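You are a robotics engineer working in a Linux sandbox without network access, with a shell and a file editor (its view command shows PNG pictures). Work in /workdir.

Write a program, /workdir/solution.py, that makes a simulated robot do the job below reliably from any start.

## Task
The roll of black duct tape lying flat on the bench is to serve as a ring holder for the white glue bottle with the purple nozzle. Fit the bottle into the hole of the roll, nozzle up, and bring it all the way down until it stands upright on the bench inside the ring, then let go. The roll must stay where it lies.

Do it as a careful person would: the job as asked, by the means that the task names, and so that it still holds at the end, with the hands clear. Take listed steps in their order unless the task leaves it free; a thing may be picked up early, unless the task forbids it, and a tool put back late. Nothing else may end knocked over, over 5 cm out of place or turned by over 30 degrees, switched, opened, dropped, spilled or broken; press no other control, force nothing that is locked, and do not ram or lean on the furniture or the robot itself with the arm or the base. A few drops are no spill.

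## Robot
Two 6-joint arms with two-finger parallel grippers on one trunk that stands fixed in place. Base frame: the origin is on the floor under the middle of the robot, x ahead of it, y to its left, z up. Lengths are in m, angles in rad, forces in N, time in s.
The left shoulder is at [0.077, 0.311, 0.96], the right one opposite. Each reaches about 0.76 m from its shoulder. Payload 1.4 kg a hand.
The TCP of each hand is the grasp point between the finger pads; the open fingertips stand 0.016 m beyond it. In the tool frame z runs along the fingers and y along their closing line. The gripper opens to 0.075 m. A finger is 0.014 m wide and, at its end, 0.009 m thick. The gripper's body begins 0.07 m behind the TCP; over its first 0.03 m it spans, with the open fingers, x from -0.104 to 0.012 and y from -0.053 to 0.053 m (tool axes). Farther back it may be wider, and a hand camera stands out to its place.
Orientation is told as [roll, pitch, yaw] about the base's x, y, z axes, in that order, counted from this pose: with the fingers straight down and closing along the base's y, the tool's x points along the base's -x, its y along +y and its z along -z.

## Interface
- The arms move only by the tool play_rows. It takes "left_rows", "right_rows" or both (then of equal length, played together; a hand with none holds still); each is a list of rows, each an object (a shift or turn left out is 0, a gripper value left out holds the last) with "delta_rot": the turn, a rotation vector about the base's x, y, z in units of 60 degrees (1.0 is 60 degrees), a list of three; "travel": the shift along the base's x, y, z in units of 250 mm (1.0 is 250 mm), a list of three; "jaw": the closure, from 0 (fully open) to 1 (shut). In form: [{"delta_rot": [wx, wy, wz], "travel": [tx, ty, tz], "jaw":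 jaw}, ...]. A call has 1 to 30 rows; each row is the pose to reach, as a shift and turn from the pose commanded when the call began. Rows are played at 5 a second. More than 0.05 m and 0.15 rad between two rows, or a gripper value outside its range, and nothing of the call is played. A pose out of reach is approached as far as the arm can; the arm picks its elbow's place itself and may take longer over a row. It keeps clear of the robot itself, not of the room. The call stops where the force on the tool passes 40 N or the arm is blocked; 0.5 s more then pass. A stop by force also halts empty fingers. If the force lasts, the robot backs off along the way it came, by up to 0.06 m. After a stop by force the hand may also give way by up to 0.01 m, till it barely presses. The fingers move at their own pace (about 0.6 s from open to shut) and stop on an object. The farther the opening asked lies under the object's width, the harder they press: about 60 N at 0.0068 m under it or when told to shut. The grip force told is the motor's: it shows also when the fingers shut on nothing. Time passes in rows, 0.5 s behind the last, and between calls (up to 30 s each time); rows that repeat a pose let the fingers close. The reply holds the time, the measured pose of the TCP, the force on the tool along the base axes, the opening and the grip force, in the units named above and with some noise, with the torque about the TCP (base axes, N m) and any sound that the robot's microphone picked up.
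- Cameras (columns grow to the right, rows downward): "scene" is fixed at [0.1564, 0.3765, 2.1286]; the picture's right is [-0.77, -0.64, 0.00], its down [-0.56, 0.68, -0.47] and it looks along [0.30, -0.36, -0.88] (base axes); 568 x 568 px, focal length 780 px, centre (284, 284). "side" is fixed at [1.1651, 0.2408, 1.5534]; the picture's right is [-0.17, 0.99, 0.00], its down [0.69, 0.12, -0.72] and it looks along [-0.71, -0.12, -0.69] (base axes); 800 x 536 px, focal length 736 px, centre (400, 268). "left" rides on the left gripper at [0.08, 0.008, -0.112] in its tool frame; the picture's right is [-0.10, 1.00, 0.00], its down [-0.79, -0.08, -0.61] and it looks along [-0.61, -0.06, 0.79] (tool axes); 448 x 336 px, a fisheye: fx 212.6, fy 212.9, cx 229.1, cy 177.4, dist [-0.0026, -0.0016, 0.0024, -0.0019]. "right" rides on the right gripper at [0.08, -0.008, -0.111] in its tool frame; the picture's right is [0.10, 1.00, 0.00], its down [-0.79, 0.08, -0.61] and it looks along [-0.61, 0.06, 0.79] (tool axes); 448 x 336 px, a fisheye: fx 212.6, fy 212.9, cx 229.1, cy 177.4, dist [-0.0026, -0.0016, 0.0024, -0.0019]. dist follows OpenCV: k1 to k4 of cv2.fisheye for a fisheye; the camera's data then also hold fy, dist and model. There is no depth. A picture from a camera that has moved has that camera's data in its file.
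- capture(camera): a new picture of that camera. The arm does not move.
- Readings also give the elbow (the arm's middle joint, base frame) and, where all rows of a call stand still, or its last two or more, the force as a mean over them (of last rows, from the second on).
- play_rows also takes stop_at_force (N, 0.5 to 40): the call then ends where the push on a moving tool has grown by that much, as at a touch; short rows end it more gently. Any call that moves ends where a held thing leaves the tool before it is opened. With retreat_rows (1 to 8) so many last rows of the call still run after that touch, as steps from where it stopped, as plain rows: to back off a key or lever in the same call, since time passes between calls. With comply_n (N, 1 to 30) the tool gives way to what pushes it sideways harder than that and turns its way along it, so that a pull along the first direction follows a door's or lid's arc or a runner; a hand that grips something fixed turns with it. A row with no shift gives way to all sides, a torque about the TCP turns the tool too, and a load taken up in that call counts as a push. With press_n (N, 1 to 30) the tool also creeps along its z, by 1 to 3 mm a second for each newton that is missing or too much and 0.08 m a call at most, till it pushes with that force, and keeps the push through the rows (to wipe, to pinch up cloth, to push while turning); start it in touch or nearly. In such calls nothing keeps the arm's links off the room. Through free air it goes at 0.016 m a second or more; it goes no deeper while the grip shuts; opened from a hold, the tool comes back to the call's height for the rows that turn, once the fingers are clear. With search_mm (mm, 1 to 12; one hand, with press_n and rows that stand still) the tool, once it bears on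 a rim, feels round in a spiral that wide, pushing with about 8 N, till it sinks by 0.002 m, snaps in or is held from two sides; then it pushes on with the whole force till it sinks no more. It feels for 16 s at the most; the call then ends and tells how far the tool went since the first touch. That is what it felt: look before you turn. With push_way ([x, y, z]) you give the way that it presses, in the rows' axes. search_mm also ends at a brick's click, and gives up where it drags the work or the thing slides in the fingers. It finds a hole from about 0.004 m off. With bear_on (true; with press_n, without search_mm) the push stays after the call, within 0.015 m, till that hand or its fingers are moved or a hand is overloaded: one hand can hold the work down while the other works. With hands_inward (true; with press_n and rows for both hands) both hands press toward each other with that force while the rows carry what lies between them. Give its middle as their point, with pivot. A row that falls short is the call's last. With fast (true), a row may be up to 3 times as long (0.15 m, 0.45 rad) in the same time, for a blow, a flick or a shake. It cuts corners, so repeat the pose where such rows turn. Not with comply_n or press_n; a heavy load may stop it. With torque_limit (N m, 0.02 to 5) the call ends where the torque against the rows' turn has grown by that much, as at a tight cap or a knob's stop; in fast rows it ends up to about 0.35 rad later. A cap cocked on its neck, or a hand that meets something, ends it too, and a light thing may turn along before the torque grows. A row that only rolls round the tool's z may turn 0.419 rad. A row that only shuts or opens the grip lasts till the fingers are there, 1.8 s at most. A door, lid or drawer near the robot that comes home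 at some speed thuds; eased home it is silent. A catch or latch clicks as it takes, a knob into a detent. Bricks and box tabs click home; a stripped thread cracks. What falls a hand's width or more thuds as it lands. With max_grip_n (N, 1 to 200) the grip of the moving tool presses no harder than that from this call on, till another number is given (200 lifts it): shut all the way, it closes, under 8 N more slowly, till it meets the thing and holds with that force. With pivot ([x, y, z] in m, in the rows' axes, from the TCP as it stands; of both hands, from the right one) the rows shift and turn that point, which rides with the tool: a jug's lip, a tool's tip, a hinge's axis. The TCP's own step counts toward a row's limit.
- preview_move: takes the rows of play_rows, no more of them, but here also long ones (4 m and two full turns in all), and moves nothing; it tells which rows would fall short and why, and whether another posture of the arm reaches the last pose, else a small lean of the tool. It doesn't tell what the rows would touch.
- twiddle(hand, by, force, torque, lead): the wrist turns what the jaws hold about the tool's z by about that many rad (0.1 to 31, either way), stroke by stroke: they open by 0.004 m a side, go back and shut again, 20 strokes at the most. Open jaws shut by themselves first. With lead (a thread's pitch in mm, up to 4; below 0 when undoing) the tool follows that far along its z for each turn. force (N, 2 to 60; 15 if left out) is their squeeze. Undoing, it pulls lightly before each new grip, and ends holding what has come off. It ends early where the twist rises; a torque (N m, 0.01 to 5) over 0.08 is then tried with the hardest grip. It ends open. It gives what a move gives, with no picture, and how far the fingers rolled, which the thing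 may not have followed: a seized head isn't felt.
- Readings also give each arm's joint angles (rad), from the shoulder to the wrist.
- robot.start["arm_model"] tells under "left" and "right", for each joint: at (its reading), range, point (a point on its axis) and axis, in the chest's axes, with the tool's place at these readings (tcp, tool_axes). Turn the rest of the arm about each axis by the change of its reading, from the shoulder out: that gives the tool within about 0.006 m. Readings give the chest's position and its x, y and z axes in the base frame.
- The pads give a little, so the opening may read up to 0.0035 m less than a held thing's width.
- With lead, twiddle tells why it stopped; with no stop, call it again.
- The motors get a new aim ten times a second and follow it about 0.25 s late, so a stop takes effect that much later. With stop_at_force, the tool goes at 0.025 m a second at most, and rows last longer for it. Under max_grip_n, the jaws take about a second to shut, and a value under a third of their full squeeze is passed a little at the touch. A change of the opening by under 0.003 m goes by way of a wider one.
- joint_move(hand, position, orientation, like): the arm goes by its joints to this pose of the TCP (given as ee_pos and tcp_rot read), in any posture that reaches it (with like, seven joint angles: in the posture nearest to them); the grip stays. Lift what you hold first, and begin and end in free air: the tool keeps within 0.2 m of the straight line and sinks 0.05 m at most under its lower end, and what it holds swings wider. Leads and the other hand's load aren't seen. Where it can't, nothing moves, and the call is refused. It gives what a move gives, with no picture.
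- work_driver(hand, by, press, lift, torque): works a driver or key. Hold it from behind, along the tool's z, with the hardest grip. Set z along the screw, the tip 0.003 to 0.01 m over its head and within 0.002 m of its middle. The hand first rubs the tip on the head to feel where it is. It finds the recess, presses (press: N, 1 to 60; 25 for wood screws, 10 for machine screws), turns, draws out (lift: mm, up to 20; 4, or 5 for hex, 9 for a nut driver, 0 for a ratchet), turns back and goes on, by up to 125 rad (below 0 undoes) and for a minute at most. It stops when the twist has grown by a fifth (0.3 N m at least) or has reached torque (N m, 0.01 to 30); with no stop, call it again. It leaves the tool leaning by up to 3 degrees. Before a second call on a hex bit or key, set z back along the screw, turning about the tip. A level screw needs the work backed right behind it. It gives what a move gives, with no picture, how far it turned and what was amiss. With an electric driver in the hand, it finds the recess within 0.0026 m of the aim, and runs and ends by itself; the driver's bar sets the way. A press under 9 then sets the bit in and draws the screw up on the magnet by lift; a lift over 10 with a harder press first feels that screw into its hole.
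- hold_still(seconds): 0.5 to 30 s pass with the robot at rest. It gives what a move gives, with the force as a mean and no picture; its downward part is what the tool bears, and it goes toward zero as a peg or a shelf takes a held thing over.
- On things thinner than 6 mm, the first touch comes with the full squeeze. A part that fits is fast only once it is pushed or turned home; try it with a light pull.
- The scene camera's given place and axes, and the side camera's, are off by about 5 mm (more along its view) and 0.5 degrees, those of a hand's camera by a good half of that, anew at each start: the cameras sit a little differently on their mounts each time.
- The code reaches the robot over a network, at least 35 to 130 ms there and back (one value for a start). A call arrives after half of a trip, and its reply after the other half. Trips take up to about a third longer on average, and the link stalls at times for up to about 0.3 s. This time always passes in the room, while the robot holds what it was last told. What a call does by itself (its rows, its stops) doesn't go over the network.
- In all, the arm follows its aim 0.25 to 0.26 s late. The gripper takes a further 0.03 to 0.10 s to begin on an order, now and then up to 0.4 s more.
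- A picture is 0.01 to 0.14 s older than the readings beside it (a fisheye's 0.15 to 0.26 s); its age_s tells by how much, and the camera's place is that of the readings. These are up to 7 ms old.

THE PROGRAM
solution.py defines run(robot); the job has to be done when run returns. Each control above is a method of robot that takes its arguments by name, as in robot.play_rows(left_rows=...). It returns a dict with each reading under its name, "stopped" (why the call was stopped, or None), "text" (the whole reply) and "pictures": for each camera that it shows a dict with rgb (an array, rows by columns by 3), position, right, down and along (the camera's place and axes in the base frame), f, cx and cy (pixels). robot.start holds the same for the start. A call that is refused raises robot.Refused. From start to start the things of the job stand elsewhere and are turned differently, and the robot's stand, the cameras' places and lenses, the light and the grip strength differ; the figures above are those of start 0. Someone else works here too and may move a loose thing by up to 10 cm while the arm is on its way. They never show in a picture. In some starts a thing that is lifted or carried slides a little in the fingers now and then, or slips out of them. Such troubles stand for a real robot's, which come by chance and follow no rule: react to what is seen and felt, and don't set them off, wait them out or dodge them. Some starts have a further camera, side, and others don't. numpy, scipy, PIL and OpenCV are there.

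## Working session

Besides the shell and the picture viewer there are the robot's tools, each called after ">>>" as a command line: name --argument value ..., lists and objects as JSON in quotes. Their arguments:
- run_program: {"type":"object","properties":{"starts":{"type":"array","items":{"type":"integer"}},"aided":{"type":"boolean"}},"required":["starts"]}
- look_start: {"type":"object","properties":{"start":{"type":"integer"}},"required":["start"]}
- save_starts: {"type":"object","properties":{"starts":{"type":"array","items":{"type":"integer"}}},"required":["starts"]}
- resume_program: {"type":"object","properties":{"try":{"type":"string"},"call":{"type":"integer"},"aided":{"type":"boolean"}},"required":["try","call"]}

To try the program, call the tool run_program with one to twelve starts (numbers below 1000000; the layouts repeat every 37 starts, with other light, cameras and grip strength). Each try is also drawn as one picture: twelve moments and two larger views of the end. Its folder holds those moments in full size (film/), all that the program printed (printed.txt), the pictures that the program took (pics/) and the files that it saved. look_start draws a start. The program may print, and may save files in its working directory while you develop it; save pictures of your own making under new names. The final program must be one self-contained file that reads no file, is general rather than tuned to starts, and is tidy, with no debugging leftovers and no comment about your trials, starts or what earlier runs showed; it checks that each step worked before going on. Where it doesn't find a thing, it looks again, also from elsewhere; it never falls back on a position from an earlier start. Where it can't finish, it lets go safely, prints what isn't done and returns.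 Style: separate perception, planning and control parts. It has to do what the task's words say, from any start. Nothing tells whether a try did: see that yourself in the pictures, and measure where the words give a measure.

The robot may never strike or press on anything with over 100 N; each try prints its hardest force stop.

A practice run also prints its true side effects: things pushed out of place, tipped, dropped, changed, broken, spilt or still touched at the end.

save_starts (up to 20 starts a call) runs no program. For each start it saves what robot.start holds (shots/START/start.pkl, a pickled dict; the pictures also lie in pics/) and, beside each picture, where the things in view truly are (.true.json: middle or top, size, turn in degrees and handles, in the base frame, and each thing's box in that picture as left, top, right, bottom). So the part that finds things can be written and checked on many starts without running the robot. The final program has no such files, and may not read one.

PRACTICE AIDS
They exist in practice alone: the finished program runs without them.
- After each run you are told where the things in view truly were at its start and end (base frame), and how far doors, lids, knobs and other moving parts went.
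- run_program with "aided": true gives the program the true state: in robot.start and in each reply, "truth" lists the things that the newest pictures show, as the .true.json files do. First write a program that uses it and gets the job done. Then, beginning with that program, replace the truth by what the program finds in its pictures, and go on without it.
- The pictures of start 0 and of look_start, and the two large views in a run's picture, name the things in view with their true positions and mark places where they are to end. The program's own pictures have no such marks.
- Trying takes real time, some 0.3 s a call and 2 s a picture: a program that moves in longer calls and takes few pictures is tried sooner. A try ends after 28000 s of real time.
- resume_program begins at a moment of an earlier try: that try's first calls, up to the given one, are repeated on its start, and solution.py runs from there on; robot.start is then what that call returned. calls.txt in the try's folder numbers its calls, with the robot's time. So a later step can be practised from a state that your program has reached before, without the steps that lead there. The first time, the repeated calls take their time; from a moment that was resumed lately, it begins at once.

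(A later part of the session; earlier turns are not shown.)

View /workdir/v/m1.png

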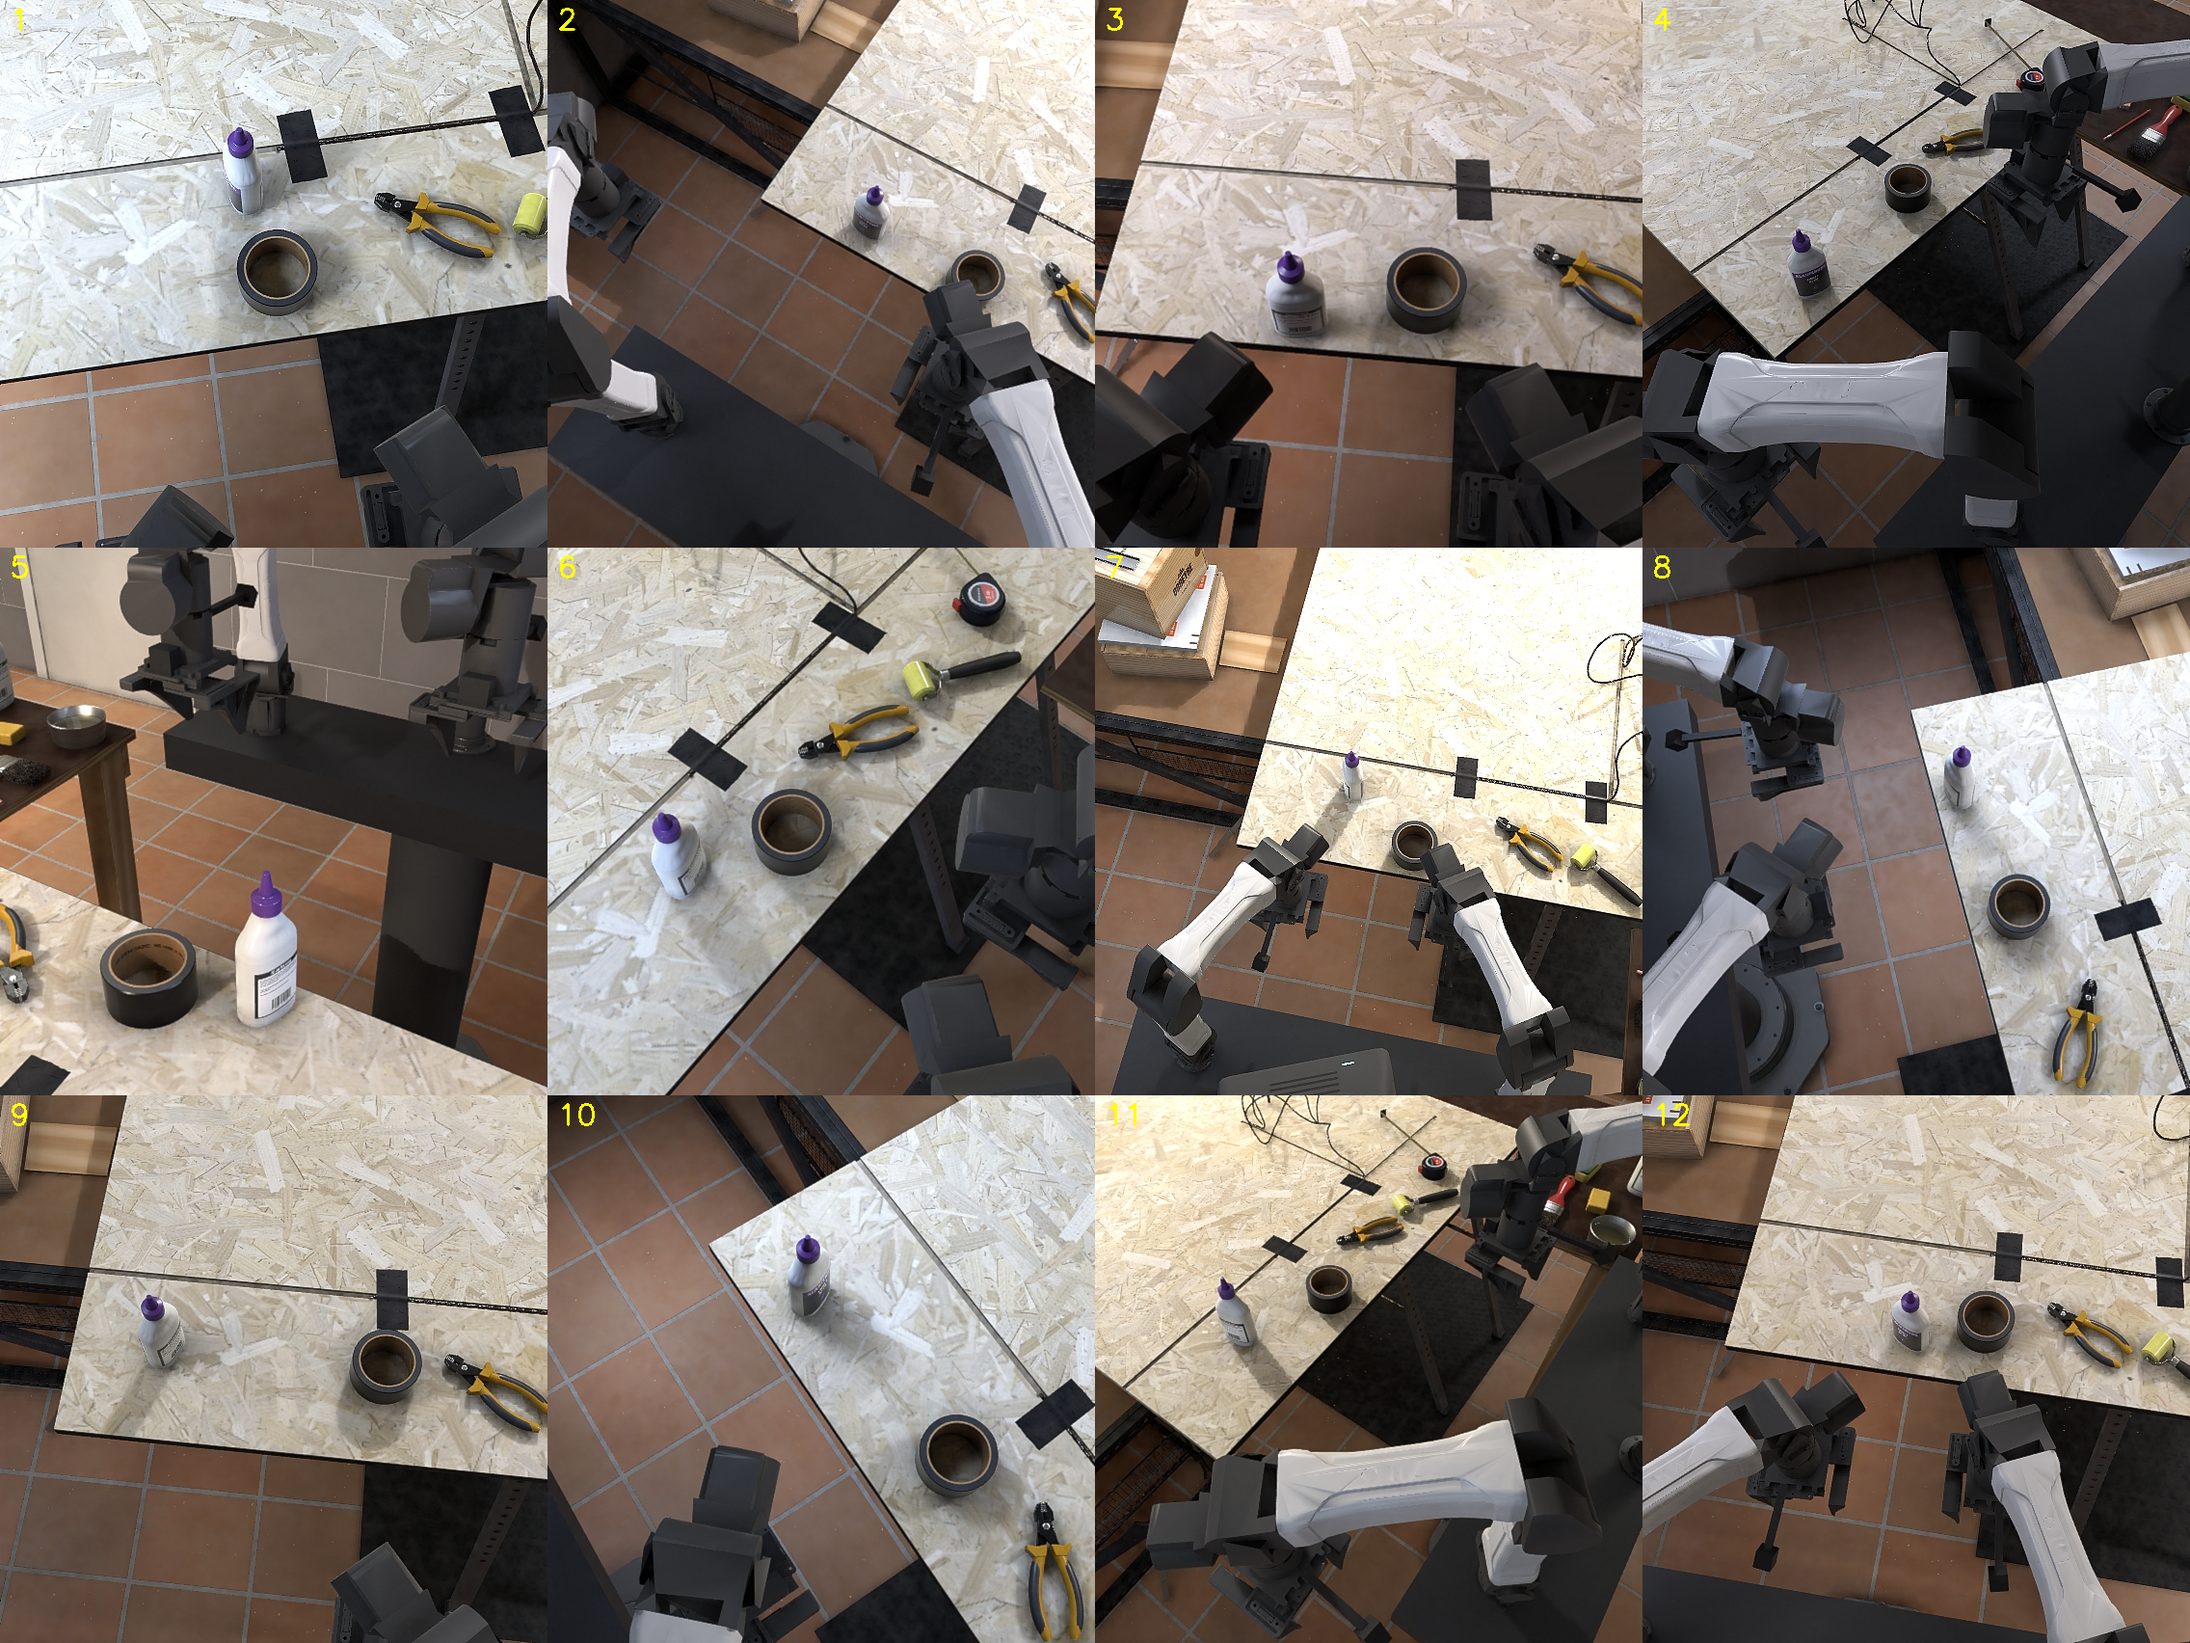

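View /workdir/v/m2.png

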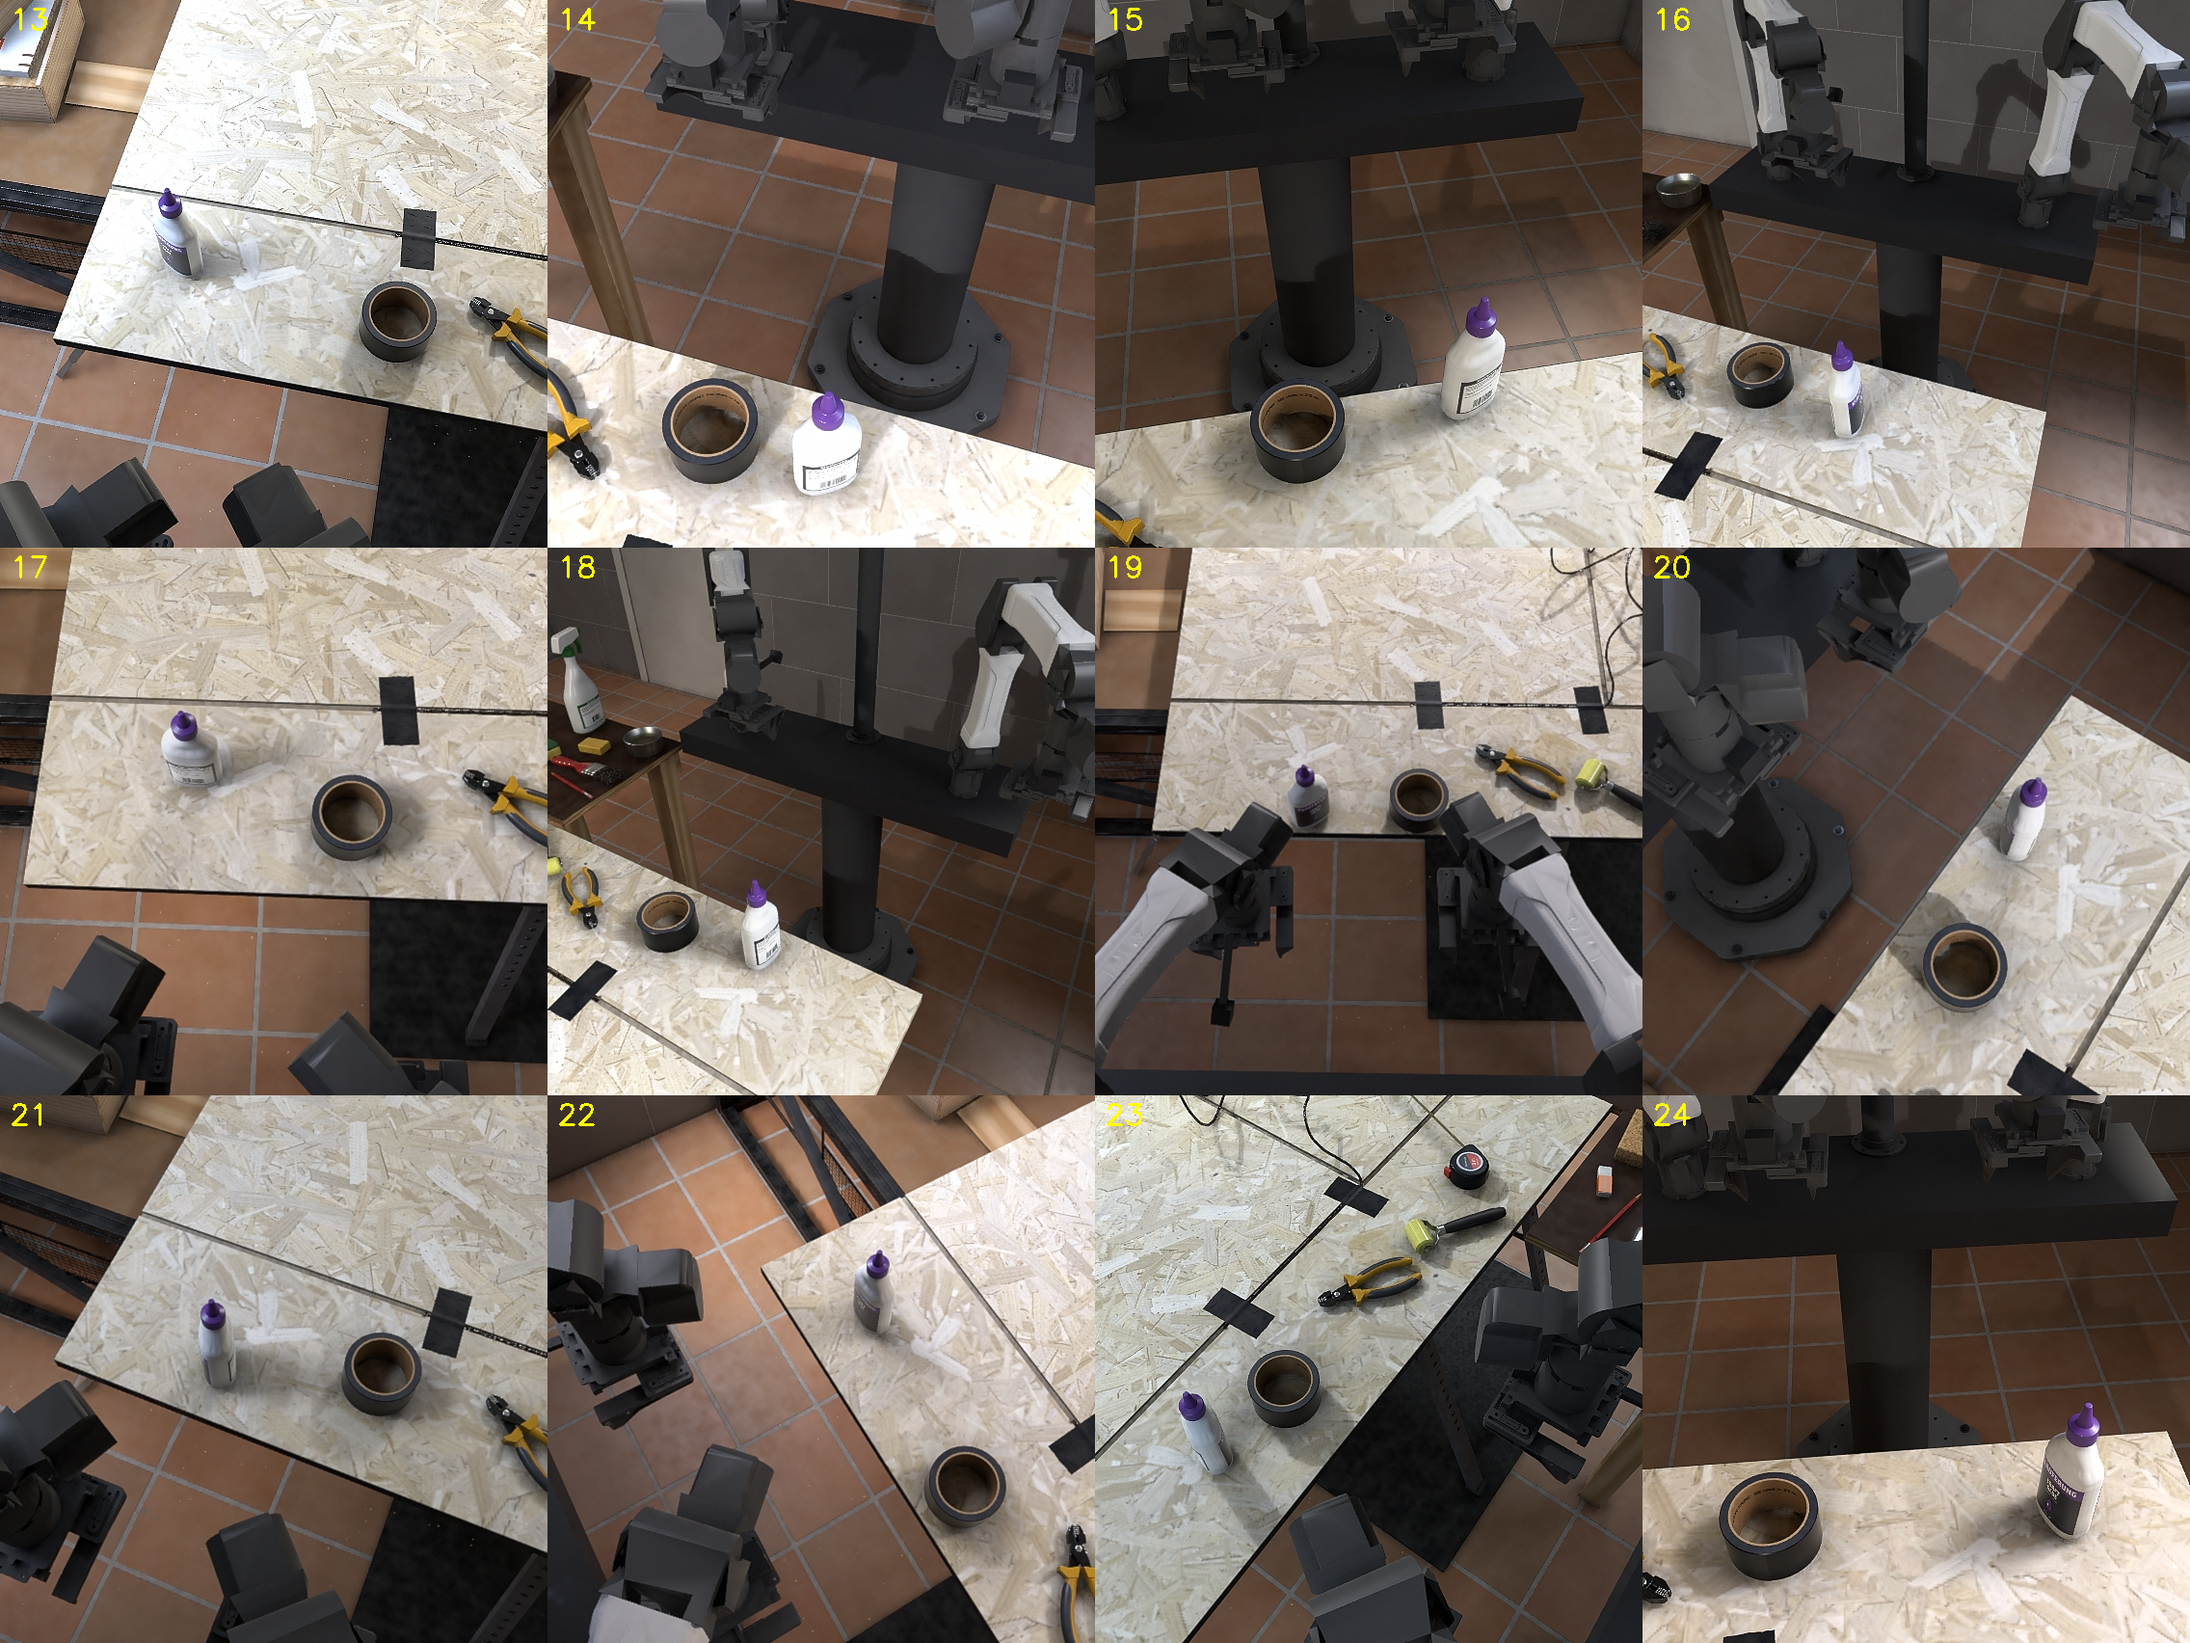

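View /workdir/v/m3.png

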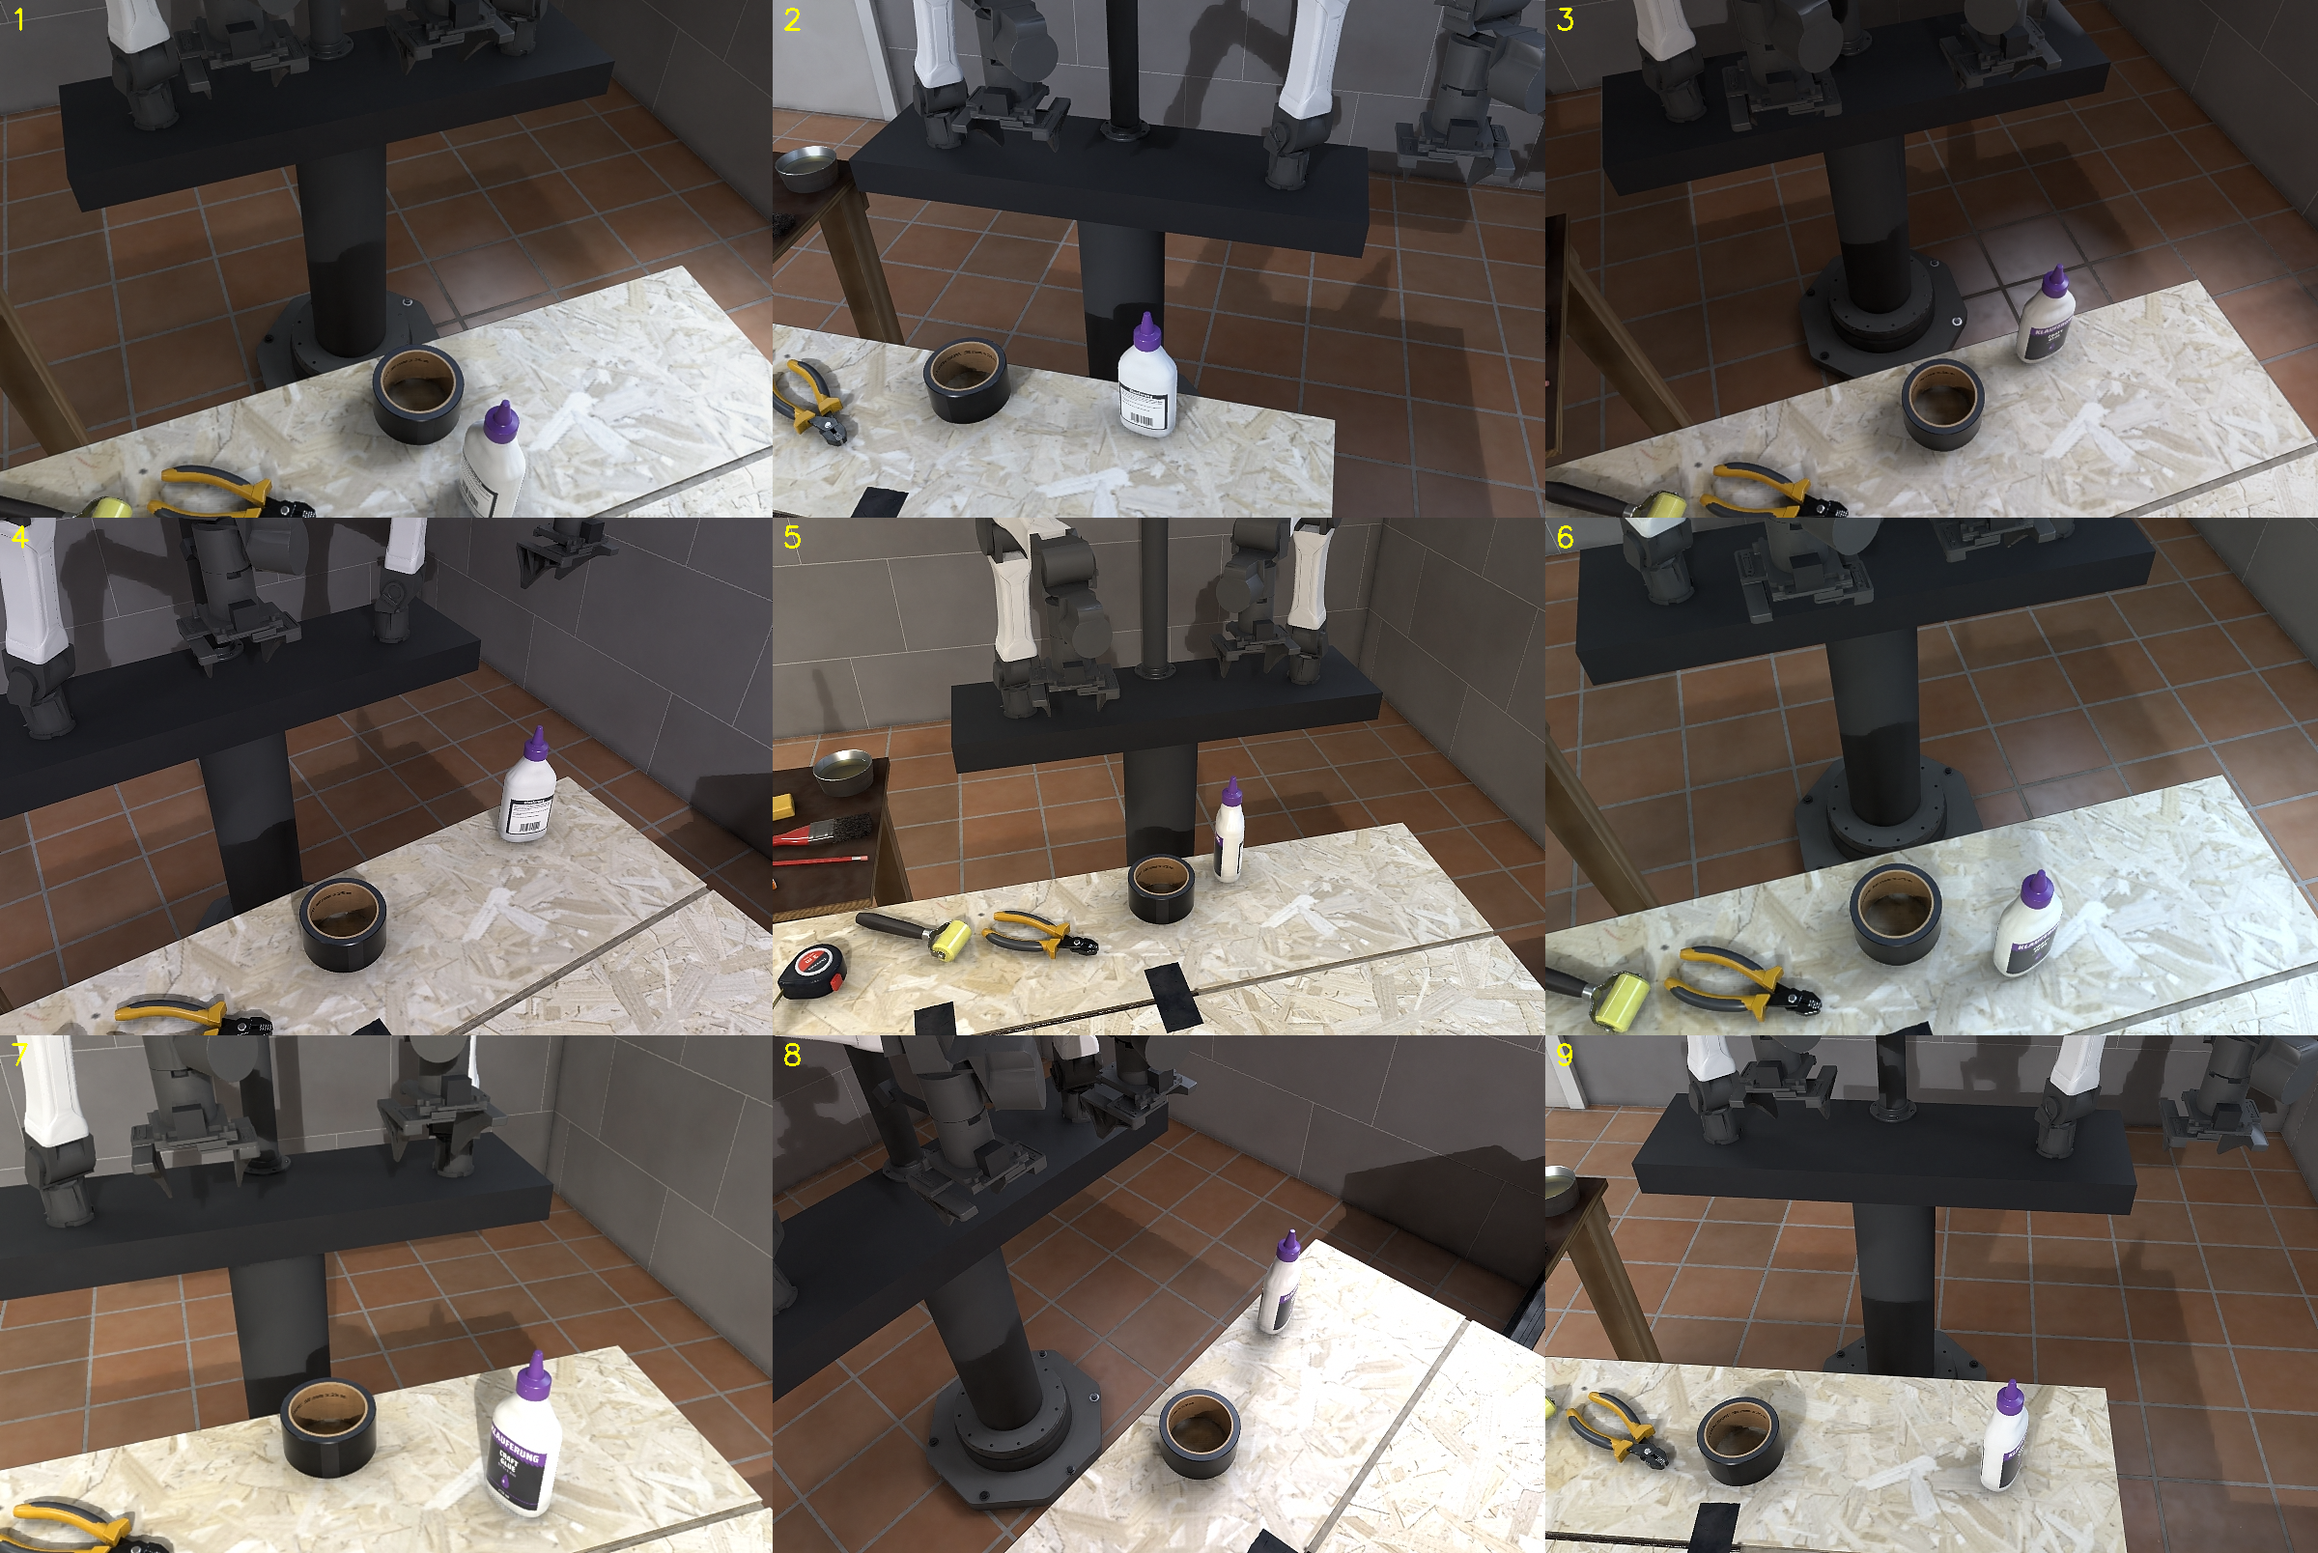

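```bash
cd /workdir; cat > base.py <<'E'
import numpy as np, cv2, pickle, time
from scipy.spatial.transform import Rotation as Rot
R0=np.diag([-1.,1,-1])
def rotv(v): return Rot.from_rotvec(v).as_matrix()
def logr(R): return Rot.from_matrix(R).as_rotvec()
def tool_rot(heading,dip,roll=0):
    return Rot.from_euler('z',heading).as_matrix()@Rot.from_euler('x',roll).as_matrix()@Rot.from_euler('y',-(np.pi/2-dip)).as_matrix()@R0
def read_pose(r,h):
    return np.array(r[h+'_ee_pos'],float), Rot.from_euler('xyz',r[h+'_tcp_rot']).as_matrix()@R0
class Kin:
    def __init__(s,start,h):
        m=start['arm_model'][h]; s.m=m
        s.at=np.array(m['at']); s.rng=np.array(m['range']); s.pt=np.array(m['point']); s.ax=np.array(m['axis'])
        s.c=np.array(start['chest position']); s.tcp=np.array(m['tcp']); s.R=Rot.from_matrix(np.array(m['tool_axes']).T).as_matrix()
    def fk(s,q,full=False):
        R=np.eye(3); t=np.zeros(3); P=[];A=[]
        for i in range(7):
            P.append(R@s.pt[i]+t+s.c);A.append(R@s.ax[i])
            Ri=rotv(s.ax[i]*(q[i]-s.at[i])); t=R@(s.pt[i]-Ri@s.pt[i])+t; R=R@Ri
        p=R@s.tcp+t+s.c
        if full: return p,R@s.R,np.array(P),np.array(A)
        return p,R@s.R
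    def ik(s,p,R,q=None):
        q=s.at.copy() if q is None else np.array(q,float)
        for k in range(100):
            pp,RR,P,A=s.fk(q,True)
            e=np.r_[p-pp,0.3*logr(R@RR.T)]
            if np.linalg.norm(e)<1e-4: break
            J=np.vstack([np.cross(A,pp-P).T,0.3*A.T])
            d=J.T@np.linalg.solve(J@J.T+1e-4*np.eye(6),e); d*=min(1,0.3/np.abs(d).max())
            q=np.clip(q+d,s.rng[:,0],s.rng[:,1])
        return q,np.linalg.norm(e)
class Arm:
    def __init__(s,robot,h,log):
        s.robot=robot;s.h=h;s.last=robot.start;s.log=log
    def pose(s): return read_pose(s.last,s.h)
    def rel(s,dp=(0,0,0),dr=(0,0,0),jaw=None,step=0.03,rstep=0.1,hold=1,**kw):
        dp=np.array(dp,float);dr=np.array(dr,float)
        n=int(max(1,np.ceil(np.linalg.norm(dp)/step),np.ceil(np.linalg.norm(dr)/rstep)))
        n=min(n,30-hold)
        rows=[]
        for i in list(range(1,n+1))+[n]*hold:
            r={'travel':(dp*i/n/0.25).tolist(),'delta_rot':(dr*i/n/(np.pi/3)).tolist()}
            if jaw is not None: r['jaw']=jaw
            rows.append(r)
        s.last=s.robot.play_rows(**{s.h+'_rows':rows},**kw)
        s.log.append(('move',s.h,dp,dr,s.last))
        p,R=s.pose()
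        print(f"{s.last['t']:.1f}",s.h,'cmd',np.round(dp,4),np.round(dr,3),'->',p,s.last[s.h+'_tcp_rot'],'F',s.last[s.h+'_wrist_force'],'op',s.last[s.h+'_opening'],s.last[s.h+'_finger_force'],s.last['stopped'],list(s.last.get('pictures',{})))
        return s.last
    def goto(s,p,R,**kw):
        pp,RR=s.pose()
        return s.rel(np.array(p)-pp,logr(R@RR.T),**kw)
def thing(r,name):
    for t in r['truth']:
        if t['name']==name: return t
E
cat > reach.py <<'E'
from base import *
s=pickle.load(open('shots/0/start.pkl','rb'))
k=Kin(s,'right')
print(k.fk(s['right_joint angles']),read_pose(s,'right'))
for z in (0.89,0.94,1.0):
  for dip in (0,10,20,30,40,50,60,90):
    best=None
    for r in np.arange(0.4,0.8,0.005):
        q,e=k.ik(np.array([0.06+r,-0.3,z]),tool_rot(0,np.radians(dip)))
        if e<1e-3:
            if best is None: lo=r
            best=(r,q)
    print(z,dip,round(lo,3),round(best[0],3),np.round(best[1],2))
E
python3 reach.py
```

```text
(array([ 0.26073412, -0.0840769 ,  1.00197455]), array([[-9.99968188e-01,  1.11717920e-04,  7.97566768e-03],
       [ 1.66254783e-04,  9.99976610e-01,  6.83757018e-03],
       [-7.97471725e-03,  6.83867865e-03, -9.99944817e-01]])) (array([ 0.2609, -0.0841,  1.0023]), array([[-0.999966  , -0.00205595,  0.0079857 ],
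       [-0.00199993,  0.99997339,  0.00701593],
       [-0.00799991,  0.00699972, -0.9999435 ]]))
0.89 0 0.48 0.775 [ 0.    1.56  0.    0.36 -0.35  1.57 -0.  ]
0.89 10 0.4 0.765 [ 0.    1.52  0.    0.28 -0.06  1.57 -0.  ]
0.89 20 0.4 0.745 [ 0.    1.47  0.    0.24  0.21  1.57 -0.  ]
0.89 30 0.4 0.715 [ 0.    1.4   0.    0.24  0.45  1.57 -0.  ]
0.89 40 0.4 0.675 [ 0.    1.23  0.    0.46  0.58  1.57 -0.  ]
0.89 50 0.4 0.635 [ 0.    1.21  0.    0.41  0.82  1.57 -0.  ]
0.89 60 0.4 0.59 [ 0.    1.15  0.    0.45  1.02  1.57 -0.  ]
0.89 90 0.4 0.455 [ 0.    1.06  0.    0.59  1.49  1.57 -0.  ]
0.94 0 0.4 0.775 [ 0.    1.46  0.    0.37 -0.26  1.57 -0.  ]
0.94 10 0.4 0.76 [ 0.    1.38  0.    0.38 -0.01  1.57 -0.  ]
0.94 20 0.4 0.735 [ 0.    1.29  0.    0.39  0.23  1.57 -0.  ]
0.94 30 0.4 0.7 [ 0.    1.19  0.    0.47  0.44  1.57 -0.  ]
0.94 40 0.4 0.665 [ 0.    1.24  0.    0.24  0.79  1.57 -0.  ]
0.94 50 0.4 0.62 [ 0.    1.19  0.    0.24  1.01  1.57 -0.  ]
0.94 60 0.4 0.575 [ 0.    1.15  0.    0.24  1.22  1.57 -0.  ]
0.94 90 0.4 0.425 [ 0.    0.87  0.    0.74  1.53  1.57 -0.  ]
1.0 0 0.4 0.77 [ 0.    1.41  0.    0.24 -0.08  1.57 -0.  ]
1.0 10 0.4 0.75 [ 0.    1.33  0.    0.24  0.18  1.57 -0.  ]
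1.0 20 0.4 0.72 [ 0.    1.21  0.    0.33  0.39  1.57 -0.  ]
1.0 30 0.4 0.68 [ 0.    1.08  0.    0.44  0.58  1.57 -0.  ]
1.0 40 0.4 0.64 [ 0.    1.11  0.    0.24  0.91  1.57 -0.  ]
1.0 50 0.4 0.59 [ 0.    1.    0.    0.37  1.08  1.57 -0.  ]
1.0 60 0.4 0.54 [ 0.    0.94  0.    0.41  1.27  1.57 -0.  ]Traceback (most recent call last):
  File "/workdir/reach.py", line 13, in <module>
    print(z,dip,round(lo,3),round(best[0],3),np.round(best[1],2))
                                  ~~~~^^^
TypeError: 'NoneType' object is not subscriptable
```

```bash
cd /workdir; cat > exp1.py <<'E'
def run(robot):
    log=[]
    b=thing(robot.start,'glue bottle'); r=thing(robot.start,'duct tape roll')
    print(robot.start['truth'])
    B=np.array(b['centre']); T=np.array(r['centre'])
    A=Arm(robot,'right',log); L=Arm(robot,'left',log)
    def cap(*cams):
        for c in cams:
            x=robot.capture(camera=c); log.append(('cap',c,x))
        return x
    hd=np.arctan2(B[1]+0.3,B[0]-0.06); dip=np.radians(25)
    R=tool_rot(hd,dip); u=np.array([np.cos(hd),np.sin(hd),0])
    G=np.array([B[0],B[1],0.895])
    # left observer
    hl=np.arctan2(0.03-0.3,0.6-0.06); ul=np.array([np.cos(hl),np.sin(hl),0])
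    L.goto([0.42,0.27,1.0],tool_rot(hl-0.2,np.radians(65)))
    x=cap('left'); print(x['text']); print(x.keys())
    A.goto(G-0.15*u+[0,0,0.06],tool_rot(hd,np.radians(45))); cap('right')
    A.goto(G-0.10*u+[0,0,0.02],R); cap('right')
    A.goto(G-0.06*u,R); cap('right','side','scene')
    A.goto(G-0.06*u,R); cap('right')
    for d in (0.002,0.002,0.002,0.002,-0.002,-0.002,-0.002,-0.002):
        A.rel(d*R[:,1])
    for d in (0.002,0.002,0.002,0.002,-0.002,-0.002,-0.002,-0.002):
        A.rel(d*u)
    for d in (0.002,0.002,0.002,0.002,-0.002,-0.002,-0.002,-0.002):
        A.rel([0,0,d])
    cap('right')
    A.goto(G,R,step=0.01); cap('right','side')
    A.rel(jaw=1.0,hold=5,max_grip_n=25); x=cap('right','side'); print(x['truth'])
    A.rel([0,0,0.08],step=0.015); x=cap('right','side'); print(x['truth'])
    ht=np.arctan2(T[1]+0.3,T[0]-0.06)
    A.goto([T[0],T[1],0.895+0.075],tool_rot(ht,dip),step=0.02); x=cap('right','left','side','scene'); print(x['truth'])
    A.goto([T[0],T[1],0.895+0.065],tool_rot(ht,dip),step=0.02); x=cap('right','left','side','scene'); print(x['truth'])
    pickle.dump(log,open('log.pkl','wb'))
E
cat base.py exp1.py > solution.py
```

```text
(no output)
```

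>>> run_program --starts '[27]' --aided true

```text
start 27: the program ran to its end; ended at 44 s after 56 calls; force stops 0; side effects: glue is still touched; picture: runs/003_start27/film.png
truly, at the start (base frame, m): glue bottle middle [0.586, 0.121, 0.887], turned 24.0 degrees; strand board bench top middle [1.067, -0.4, 0.791], turned -90.0 degrees; duct tape roll middle [0.605, -0.053, 0.825], turned -52.0 degrees; pliers handle middle [0.654, -0.27, 0.809], turned to 0.0 degrees (shut 0.0, open 28.0)
truly, at the end (base frame, m): glue bottle middle [0.602, -0.043, 0.951], turned 14.0 degrees; strand board bench top middle [1.067, -0.4, 0.791], turned -90.0 degrees; duct tape roll middle [0.605, -0.053, 0.825], turned -52.0 degrees; tape strip middle [0.805, -0.118, 0.8], turned -87.0 degrees; pliers handle middle [0.654, -0.27, 0.809], turned to 0.0 degrees (shut 0.0, open 28.0); pliers middle [0.68, -0.273, 0.808], turned -121.0 degrees; roller wheel middle [0.658, -0.389, 0.816], turned to -0.2 degrees (shut 0.0, open 360.0)
truly, parts that move: pliers handle turns from 0 (shut) to 28 (open) degrees: 0 at the start, 0 to 0 on the way, 0 at the end; roller wheel turns from 0 (shut) to 360 (open) degrees: -0.2 at the start, -0.2 to -0.2 on the way, -0.2 at the end
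166   0.0393] [ 0.059 -0.081 -0.246] -> [ 0.6046 -0.0484  0.98  ] [0.007, -1.134, 0.429] F [9.4, 4.3, -2.5] op 0.038 23.6 None []
[{'name': 'glue bottle', 'centre': [0.603, -0.041, 0.961], 'size': [0.066, 0.042, 0.175], 'yaw': 14.0, 'tilt': 1, 'foot_top_z': [0.873, 1.049]}, {'name': 'strand board bench top', 'centre': [1.067, -0.4, 0.791], 'size': [1.5, 1.874, 0.018], 'yaw': -90.0, 'tilt': 0, 'foot_top_z': [0.782, 0.8]}, {'name': 'duct tape roll', 'centre': [0.605, -0.053, 0.825], 'size': [0.097, 0.097, 0.05], 'yaw': -52.0, 'tilt': 0, 'foot_top_z': [0.8, 0.85]}, {'name': 'tape strip', 'centre': [0.805, -0.118, 0.8], 'size': [0.048, 0.102, 0.001], 'yaw': -87.0, 'tilt': 0, 'foot_top_z': [0.8, 0.801]}, {'name': 'pliers handle', 'centre': [0.654, -0.27, 0.809], 'handles': [[0.633, -0.291, 0.809]], 'moves': 'turns', 'axis': [0.0, 0.0, -1.0], 'pivot': [0.698, -0.225, 0.809], 'now': 0.0, 'shut_open': [0.0, 28.0]}, {'name': 'pliers', 'centre': [0.68, -0.273, 0.808], 'size': [0.163, 0.04, 0.017], 'yaw': -121.0, 'tilt': 0, 'foot_top_z': [0.8, 0.817]}, {'name': 'roller wheel', 'centre': [0.658, -0.389, 0.816], 'moves': 'turns', 'axis': [0.85, -0.53, 0.0], 'pivot': [0.658, -0.389, 0.816], 'now': -0.2, 'shut_open': [0.0, 360.0]}]
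43.7 right cmd [ 0.0004 -0.0046 -0.02  ] [-0.003 -0.002 -0.01 ] -> [ 0.6035 -0.0515  0.9691] [0.007, -1.149, 0.424] F [2.5, 1.8, -1.4] op 0.038 23.6 None []
[{'name': 'glue bottle', 'centre': [0.602, -0.043, 0.951], 'size': [0.066, 0.042, 0.175], 'yaw': 14.0, 'tilt': 2, 'foot_top_z': [0.863, 1.04]}, {'name': 'strand board bench top', 'centre': [1.067, -0.4, 0.791], 'size': [1.5, 1.874, 0.018], 'yaw': -90.0, 'tilt': 0, 'foot_top_z': [0.782, 0.8]}, {'name': 'duct tape roll', 'centre': [0.605, -0.053, 0.825], 'size': [0.097, 0.097, 0.05], 'yaw': -52.0, 'tilt': 0, 'foot_top_z': [0.8, 0.85]}, {'name': 'tape strip', 'centre': [0.805, -0.118, 0.8], 'size': [0.048, 0.102, 0.001], 'yaw': -87.0, 'tilt': 0, 'foot_top_z': [0.8, 0.801]}, {'name': 'pliers handle', 'centre': [0.654, -0.27, 0.809], 'handles': [[0.633, -0.291, 0.809]], 'moves': 'turns', 'axis': [0.0, 0.0, -1.0], 'pivot': [0.698, -0.225, 0.809], 'now': 0.0, 'shut_open': [0.0, 28.0]}, {'name': 'pliers', 'centre': [0.68, -0.273, 0.808], 'size': [0.163, 0.04, 0.017], 'yaw': -121.0, 'tilt': 0, 'foot_top_z': [0.8, 0.817]}, {'name': 'roller wheel', 'centre': [0.658, -0.389, 0.816], 'moves': 'turns', 'axis': [0.85, -0.53, 0.0], 'pivot': [0.658, -0.389, 0.816], 'now': -0.2, 'shut_open': [0.0, 360.0]}]
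```

```bash
cd /workdir; ls runs/003_start27 runs/003_start27/pics; grep -v "^\[{" runs/003_start27/printed.txt | cut -c1-220
```

```text
runs/003_start27:
calls.txt
film
film.png
log.pkl
pics
printed.txt
solution.py

runs/003_start27/pics:
000_left.json
000_left.png
000_right.json
000_right.png
000_scene.json
000_scene.png
000_side.json
000_side.png
002_left.json
002_left.png
005_right.json
005_right.png
007_right.json
007_right.png
009_right.json
009_right.png
010_side.json
010_side.png
011_scene.json
011_scene.png
013_right.json
013_right.png
042_right.json
042_right.png
044_right.json
044_right.png
045_side.json
045_side.png
048_right.json
048_right.png
049_side.json
049_side.png
051_right.json
051_right.png
052_side.json
052_side.png
054_right.json
054_right.png
055_left.json
055_left.png
056_side.json
056_side.png
057_scene.json
057_scene.png
059_right.json
059_right.png
060_left.json
060_left.png
061_side.json
061_side.png
062_scene.json
062_scene.png
2.4 left cmd [ 0.1275  0.1103 -0.0017] [-0.136 -0.421 -0.649] -> [0.415  0.2696 0.9992] [0.0, -0.426, -0.661] F [-3.5, -0.3, -1.8] op 0.075 0.0 None []
taken
dict_keys(['stopped', 'text', 'taken', 'truth', 'pictures'])
5.4 right cmd [ 0.1619  0.1521 -0.0457] [ 0.269 -0.764  0.636] -> [0.4698 0.0261 0.9628] [0.0, -0.794, 0.667] F [0.5, 0.9, 1.7] op 0.0751 0.1 None []
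7.0 right cmd [ 0.0381  0.0324 -0.0478] [ 0.212 -0.267  0.008] -> [0.5089 0.0588 0.9145] [0.0, -1.131, 0.679] F [2.8, 2.0, 2.2] op 0.0751 0.0 None []
8.2 right cmd [ 0.0303  0.0247 -0.0195] [ 0.002 -0.003 -0.004] -> [0.535  0.0821 0.8916] [-0.003, -1.136, 0.683] F [-3.6, -3.5, 0.7] op 0.0751 0.0 None []
9.4 right cmd [0.0042 0.0014 0.0034] [ 0.     0.002 -0.005] -> [0.5398 0.0845 0.8953] [-0.003, -1.141, 0.681] F [-3.4, -2.6, 0.6] op 0.0751 0.0 None []
10.4 right cmd [-0.0012  0.0016  0.    ] [0. 0. 0.] -> [0.5395 0.0861 0.8954] [-0.003, -1.14, 0.682] F [-3.0, -3.9, 0.5] op 0.0751 0.0 None []
11.3 right cmd [-0.0012  0.0016  0.    ] [0. 0. 0.] -> [0.5389 0.0881 0.8954] [-0.006, -1.14, 0.686] F [-4.5, -3.8, 0.8] op 0.0751 0.1 None []
12.3 right cmd [-0.0012  0.0016  0.    ] [0. 0. 0.] -> [0.538  0.0895 0.8949] [-0.009, -1.14, 0.689] F [-4.5, -3.3, 1.0] op 0.0751 0.1 None []
13.2 right cmd [-0.0012  0.0016  0.    ] [0. 0. 0.] -> [0.5374 0.0902 0.8948] [-0.004, -1.136, 0.679] F [-3.9, -4.6, 0.6] op 0.0751 0.0 None []
14.2 right cmd [ 0.0012 -0.0016 -0.    ] [0. 0. 0.] -> [0.5377 0.0899 0.8948] [-0.004, -1.136, 0.679] F [-4.7, -3.7, 1.0] op 0.0751 0.1 None []
15.1 right cmd [ 0.0012 -0.0016 -0.    ] [0. 0. 0.] -> [0.5388 0.089  0.8952] [-0.004, -1.138, 0.677] F [-3.1, -2.3, 0.4] op 0.0751 0.1 None []
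16.1 right cmd [ 0.0012 -0.0016 -0.    ] [0. 0. 0.] -> [0.5395 0.0883 0.8951] [-0.004, -1.138, 0.675] F [-2.3, -1.9, 0.9] op 0.0751 0.2 None []
17.1 right cmd [ 0.0012 -0.0016 -0.    ] [0. 0. 0.] -> [0.541  0.0866 0.895 ] [-0.002, -1.138, 0.672] F [-3.0, -3.0, 0.1] op 0.0751 0.1 None []
18.0 right cmd [0.0016 0.0012 0.    ] [0. 0. 0.] -> [0.5418 0.087  0.8952] [-0.002, -1.136, 0.672] F [-3.8, -2.9, 0.6] op 0.0751 0.0 None []
19.0 right cmd [0.0016 0.0012 0.    ] [0. 0. 0.] -> [0.5434 0.0885 0.8962] [-0.002, -1.138, 0.672] F [-4.0, -2.1, 0.7] op 0.0751 0.0 None []
19.9 right cmd [0.0016 0.0012 0.    ] [0. 0. 0.] -> [0.5451 0.0899 0.8956] [-0.002, -1.138, 0.672] F [-4.1, -3.6, 0.4] op 0.0751 0.1 None []
20.9 right cmd [0.0016 0.0012 0.    ] [0. 0. 0.] -> [0.5472 0.0912 0.8956] [-0.002, -1.138, 0.67] F [-4.6, -2.8, 0.1] op 0.0751 0.1 None []
21.8 right cmd [-0.0016 -0.0012 -0.    ] [0. 0. 0.] -> [0.5471 0.091  0.8958] [-0.002, -1.14, 0.67] F [-0.5, 0.0, 1.5] op 0.0751 0.1 None []
22.8 right cmd [-0.0016 -0.0012 -0.    ] [0. 0. 0.] -> [0.5455 0.0897 0.8923] [-0.002, -1.131, 0.672] F [2.3, 1.3, 0.3] op 0.0751 0.0 None []
23.7 right cmd [-0.0016 -0.0012 -0.    ] [0. 0. 0.] -> [0.5434 0.0883 0.8886] [-0.002, -1.122, 0.672] F [2.6, 2.0, -1.4] op 0.0751 0.0 None []
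24.6 right cmd [-0.0016 -0.0012 -0.    ] [0. 0. 0.] -> [0.5409 0.0859 0.8834] [-0.002, -1.114, 0.672] F [2.9, 2.1, -0.8] op 0.0751 0.0 None []
25.6 right cmd [0.    0.    0.002] [0. 0. 0.] -> [0.5411 0.0859 0.884 ] [-0.002, -1.114, 0.67] F [2.9, 2.5, -1.1] op 0.0751 0.2 None []
26.5 right cmd [0.    0.    0.002] [0. 0. 0.] -> [0.5416 0.0861 0.8865] [-0.001, -1.119, 0.67] F [2.0, 2.7, -1.7] op 0.0751 0.1 None []
27.5 right cmd [0.    0.    0.002] [0. 0. 0.] -> [0.541  0.0859 0.888 ] [-0.002, -1.119, 0.672] F [1.4, 2.0, -1.2] op 0.0751 0.1 None []
28.5 right cmd [0.    0.    0.002] [0. 0. 0.] -> [0.54   0.0855 0.8875] [-0.002, -1.112, 0.672] F [0.6, 0.6, -2.7] op 0.0751 0.0 None []
29.4 right cmd [ 0.     0.    -0.002] [0. 0. 0.] -> [0.54   0.0856 0.8874] [-0.002, -1.112, 0.672] F [0.0, 0.9, -0.9] op 0.0751 0.0 None []
30.4 right cmd [ 0.     0.    -0.002] [0. 0. 0.] -> [0.5402 0.0852 0.8874] [-0.002, -1.112, 0.672] F [2.0, 2.6, -0.4] op 0.0751 0.1 None []
31.3 right cmd [ 0.     0.    -0.002] [0. 0. 0.] -> [0.5403 0.0855 0.8875] [-0.002, -1.114, 0.672] F [-0.9, 0.3, -0.1] op 0.0751 0.0 None []
32.3 right cmd [ 0.     0.    -0.002] [0. 0. 0.] -> [0.5411 0.086  0.8891] [-0.002, -1.121, 0.672] F [3.0, 3.7, -0.2] op 0.0751 0.2 None []
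34.3 right cmd [0.0449 0.035  0.0059] [ 0.009 -0.01   0.005] -> [0.5842 0.1208 0.9032] [0.0, -1.147, 0.676] F [-5.7, -4.2, -0.1] op 0.0751 0.1 None []
37.6 right cmd [0. 0. 0.] [0. 0. 0.] -> [0.5873 0.1191 0.9049] [-0.024, -1.154, 0.691] F [-4.7, -3.8, 0.1] op 0.0385 21.0 None []
39.6 right cmd [0.   0.   0.08] [0. 0. 0.] -> [0.5785 0.113  0.9307] [-0.016, -1.035, 0.686] F [0.4, 0.5, -5.2] op 0.038 23.8 None []
42.3 right cmd [ 0.0265 -0.166   0.0393] [ 0.059 -0.081 -0.246] -> [ 0.6046 -0.0484  0.98  ] [0.007, -1.134, 0.429] F [9.4, 4.3, -2.5] op 0.038 23.6 None []
43.7 right cmd [ 0.0004 -0.0046 -0.02  ] [-0.003 -0.002 -0.01 ] -> [ 0.6035 -0.0515  0.9691] [0.007, -1.149, 0.424] F [2.5, 1.8, -1.4] op 0.038 23.6 None []
```

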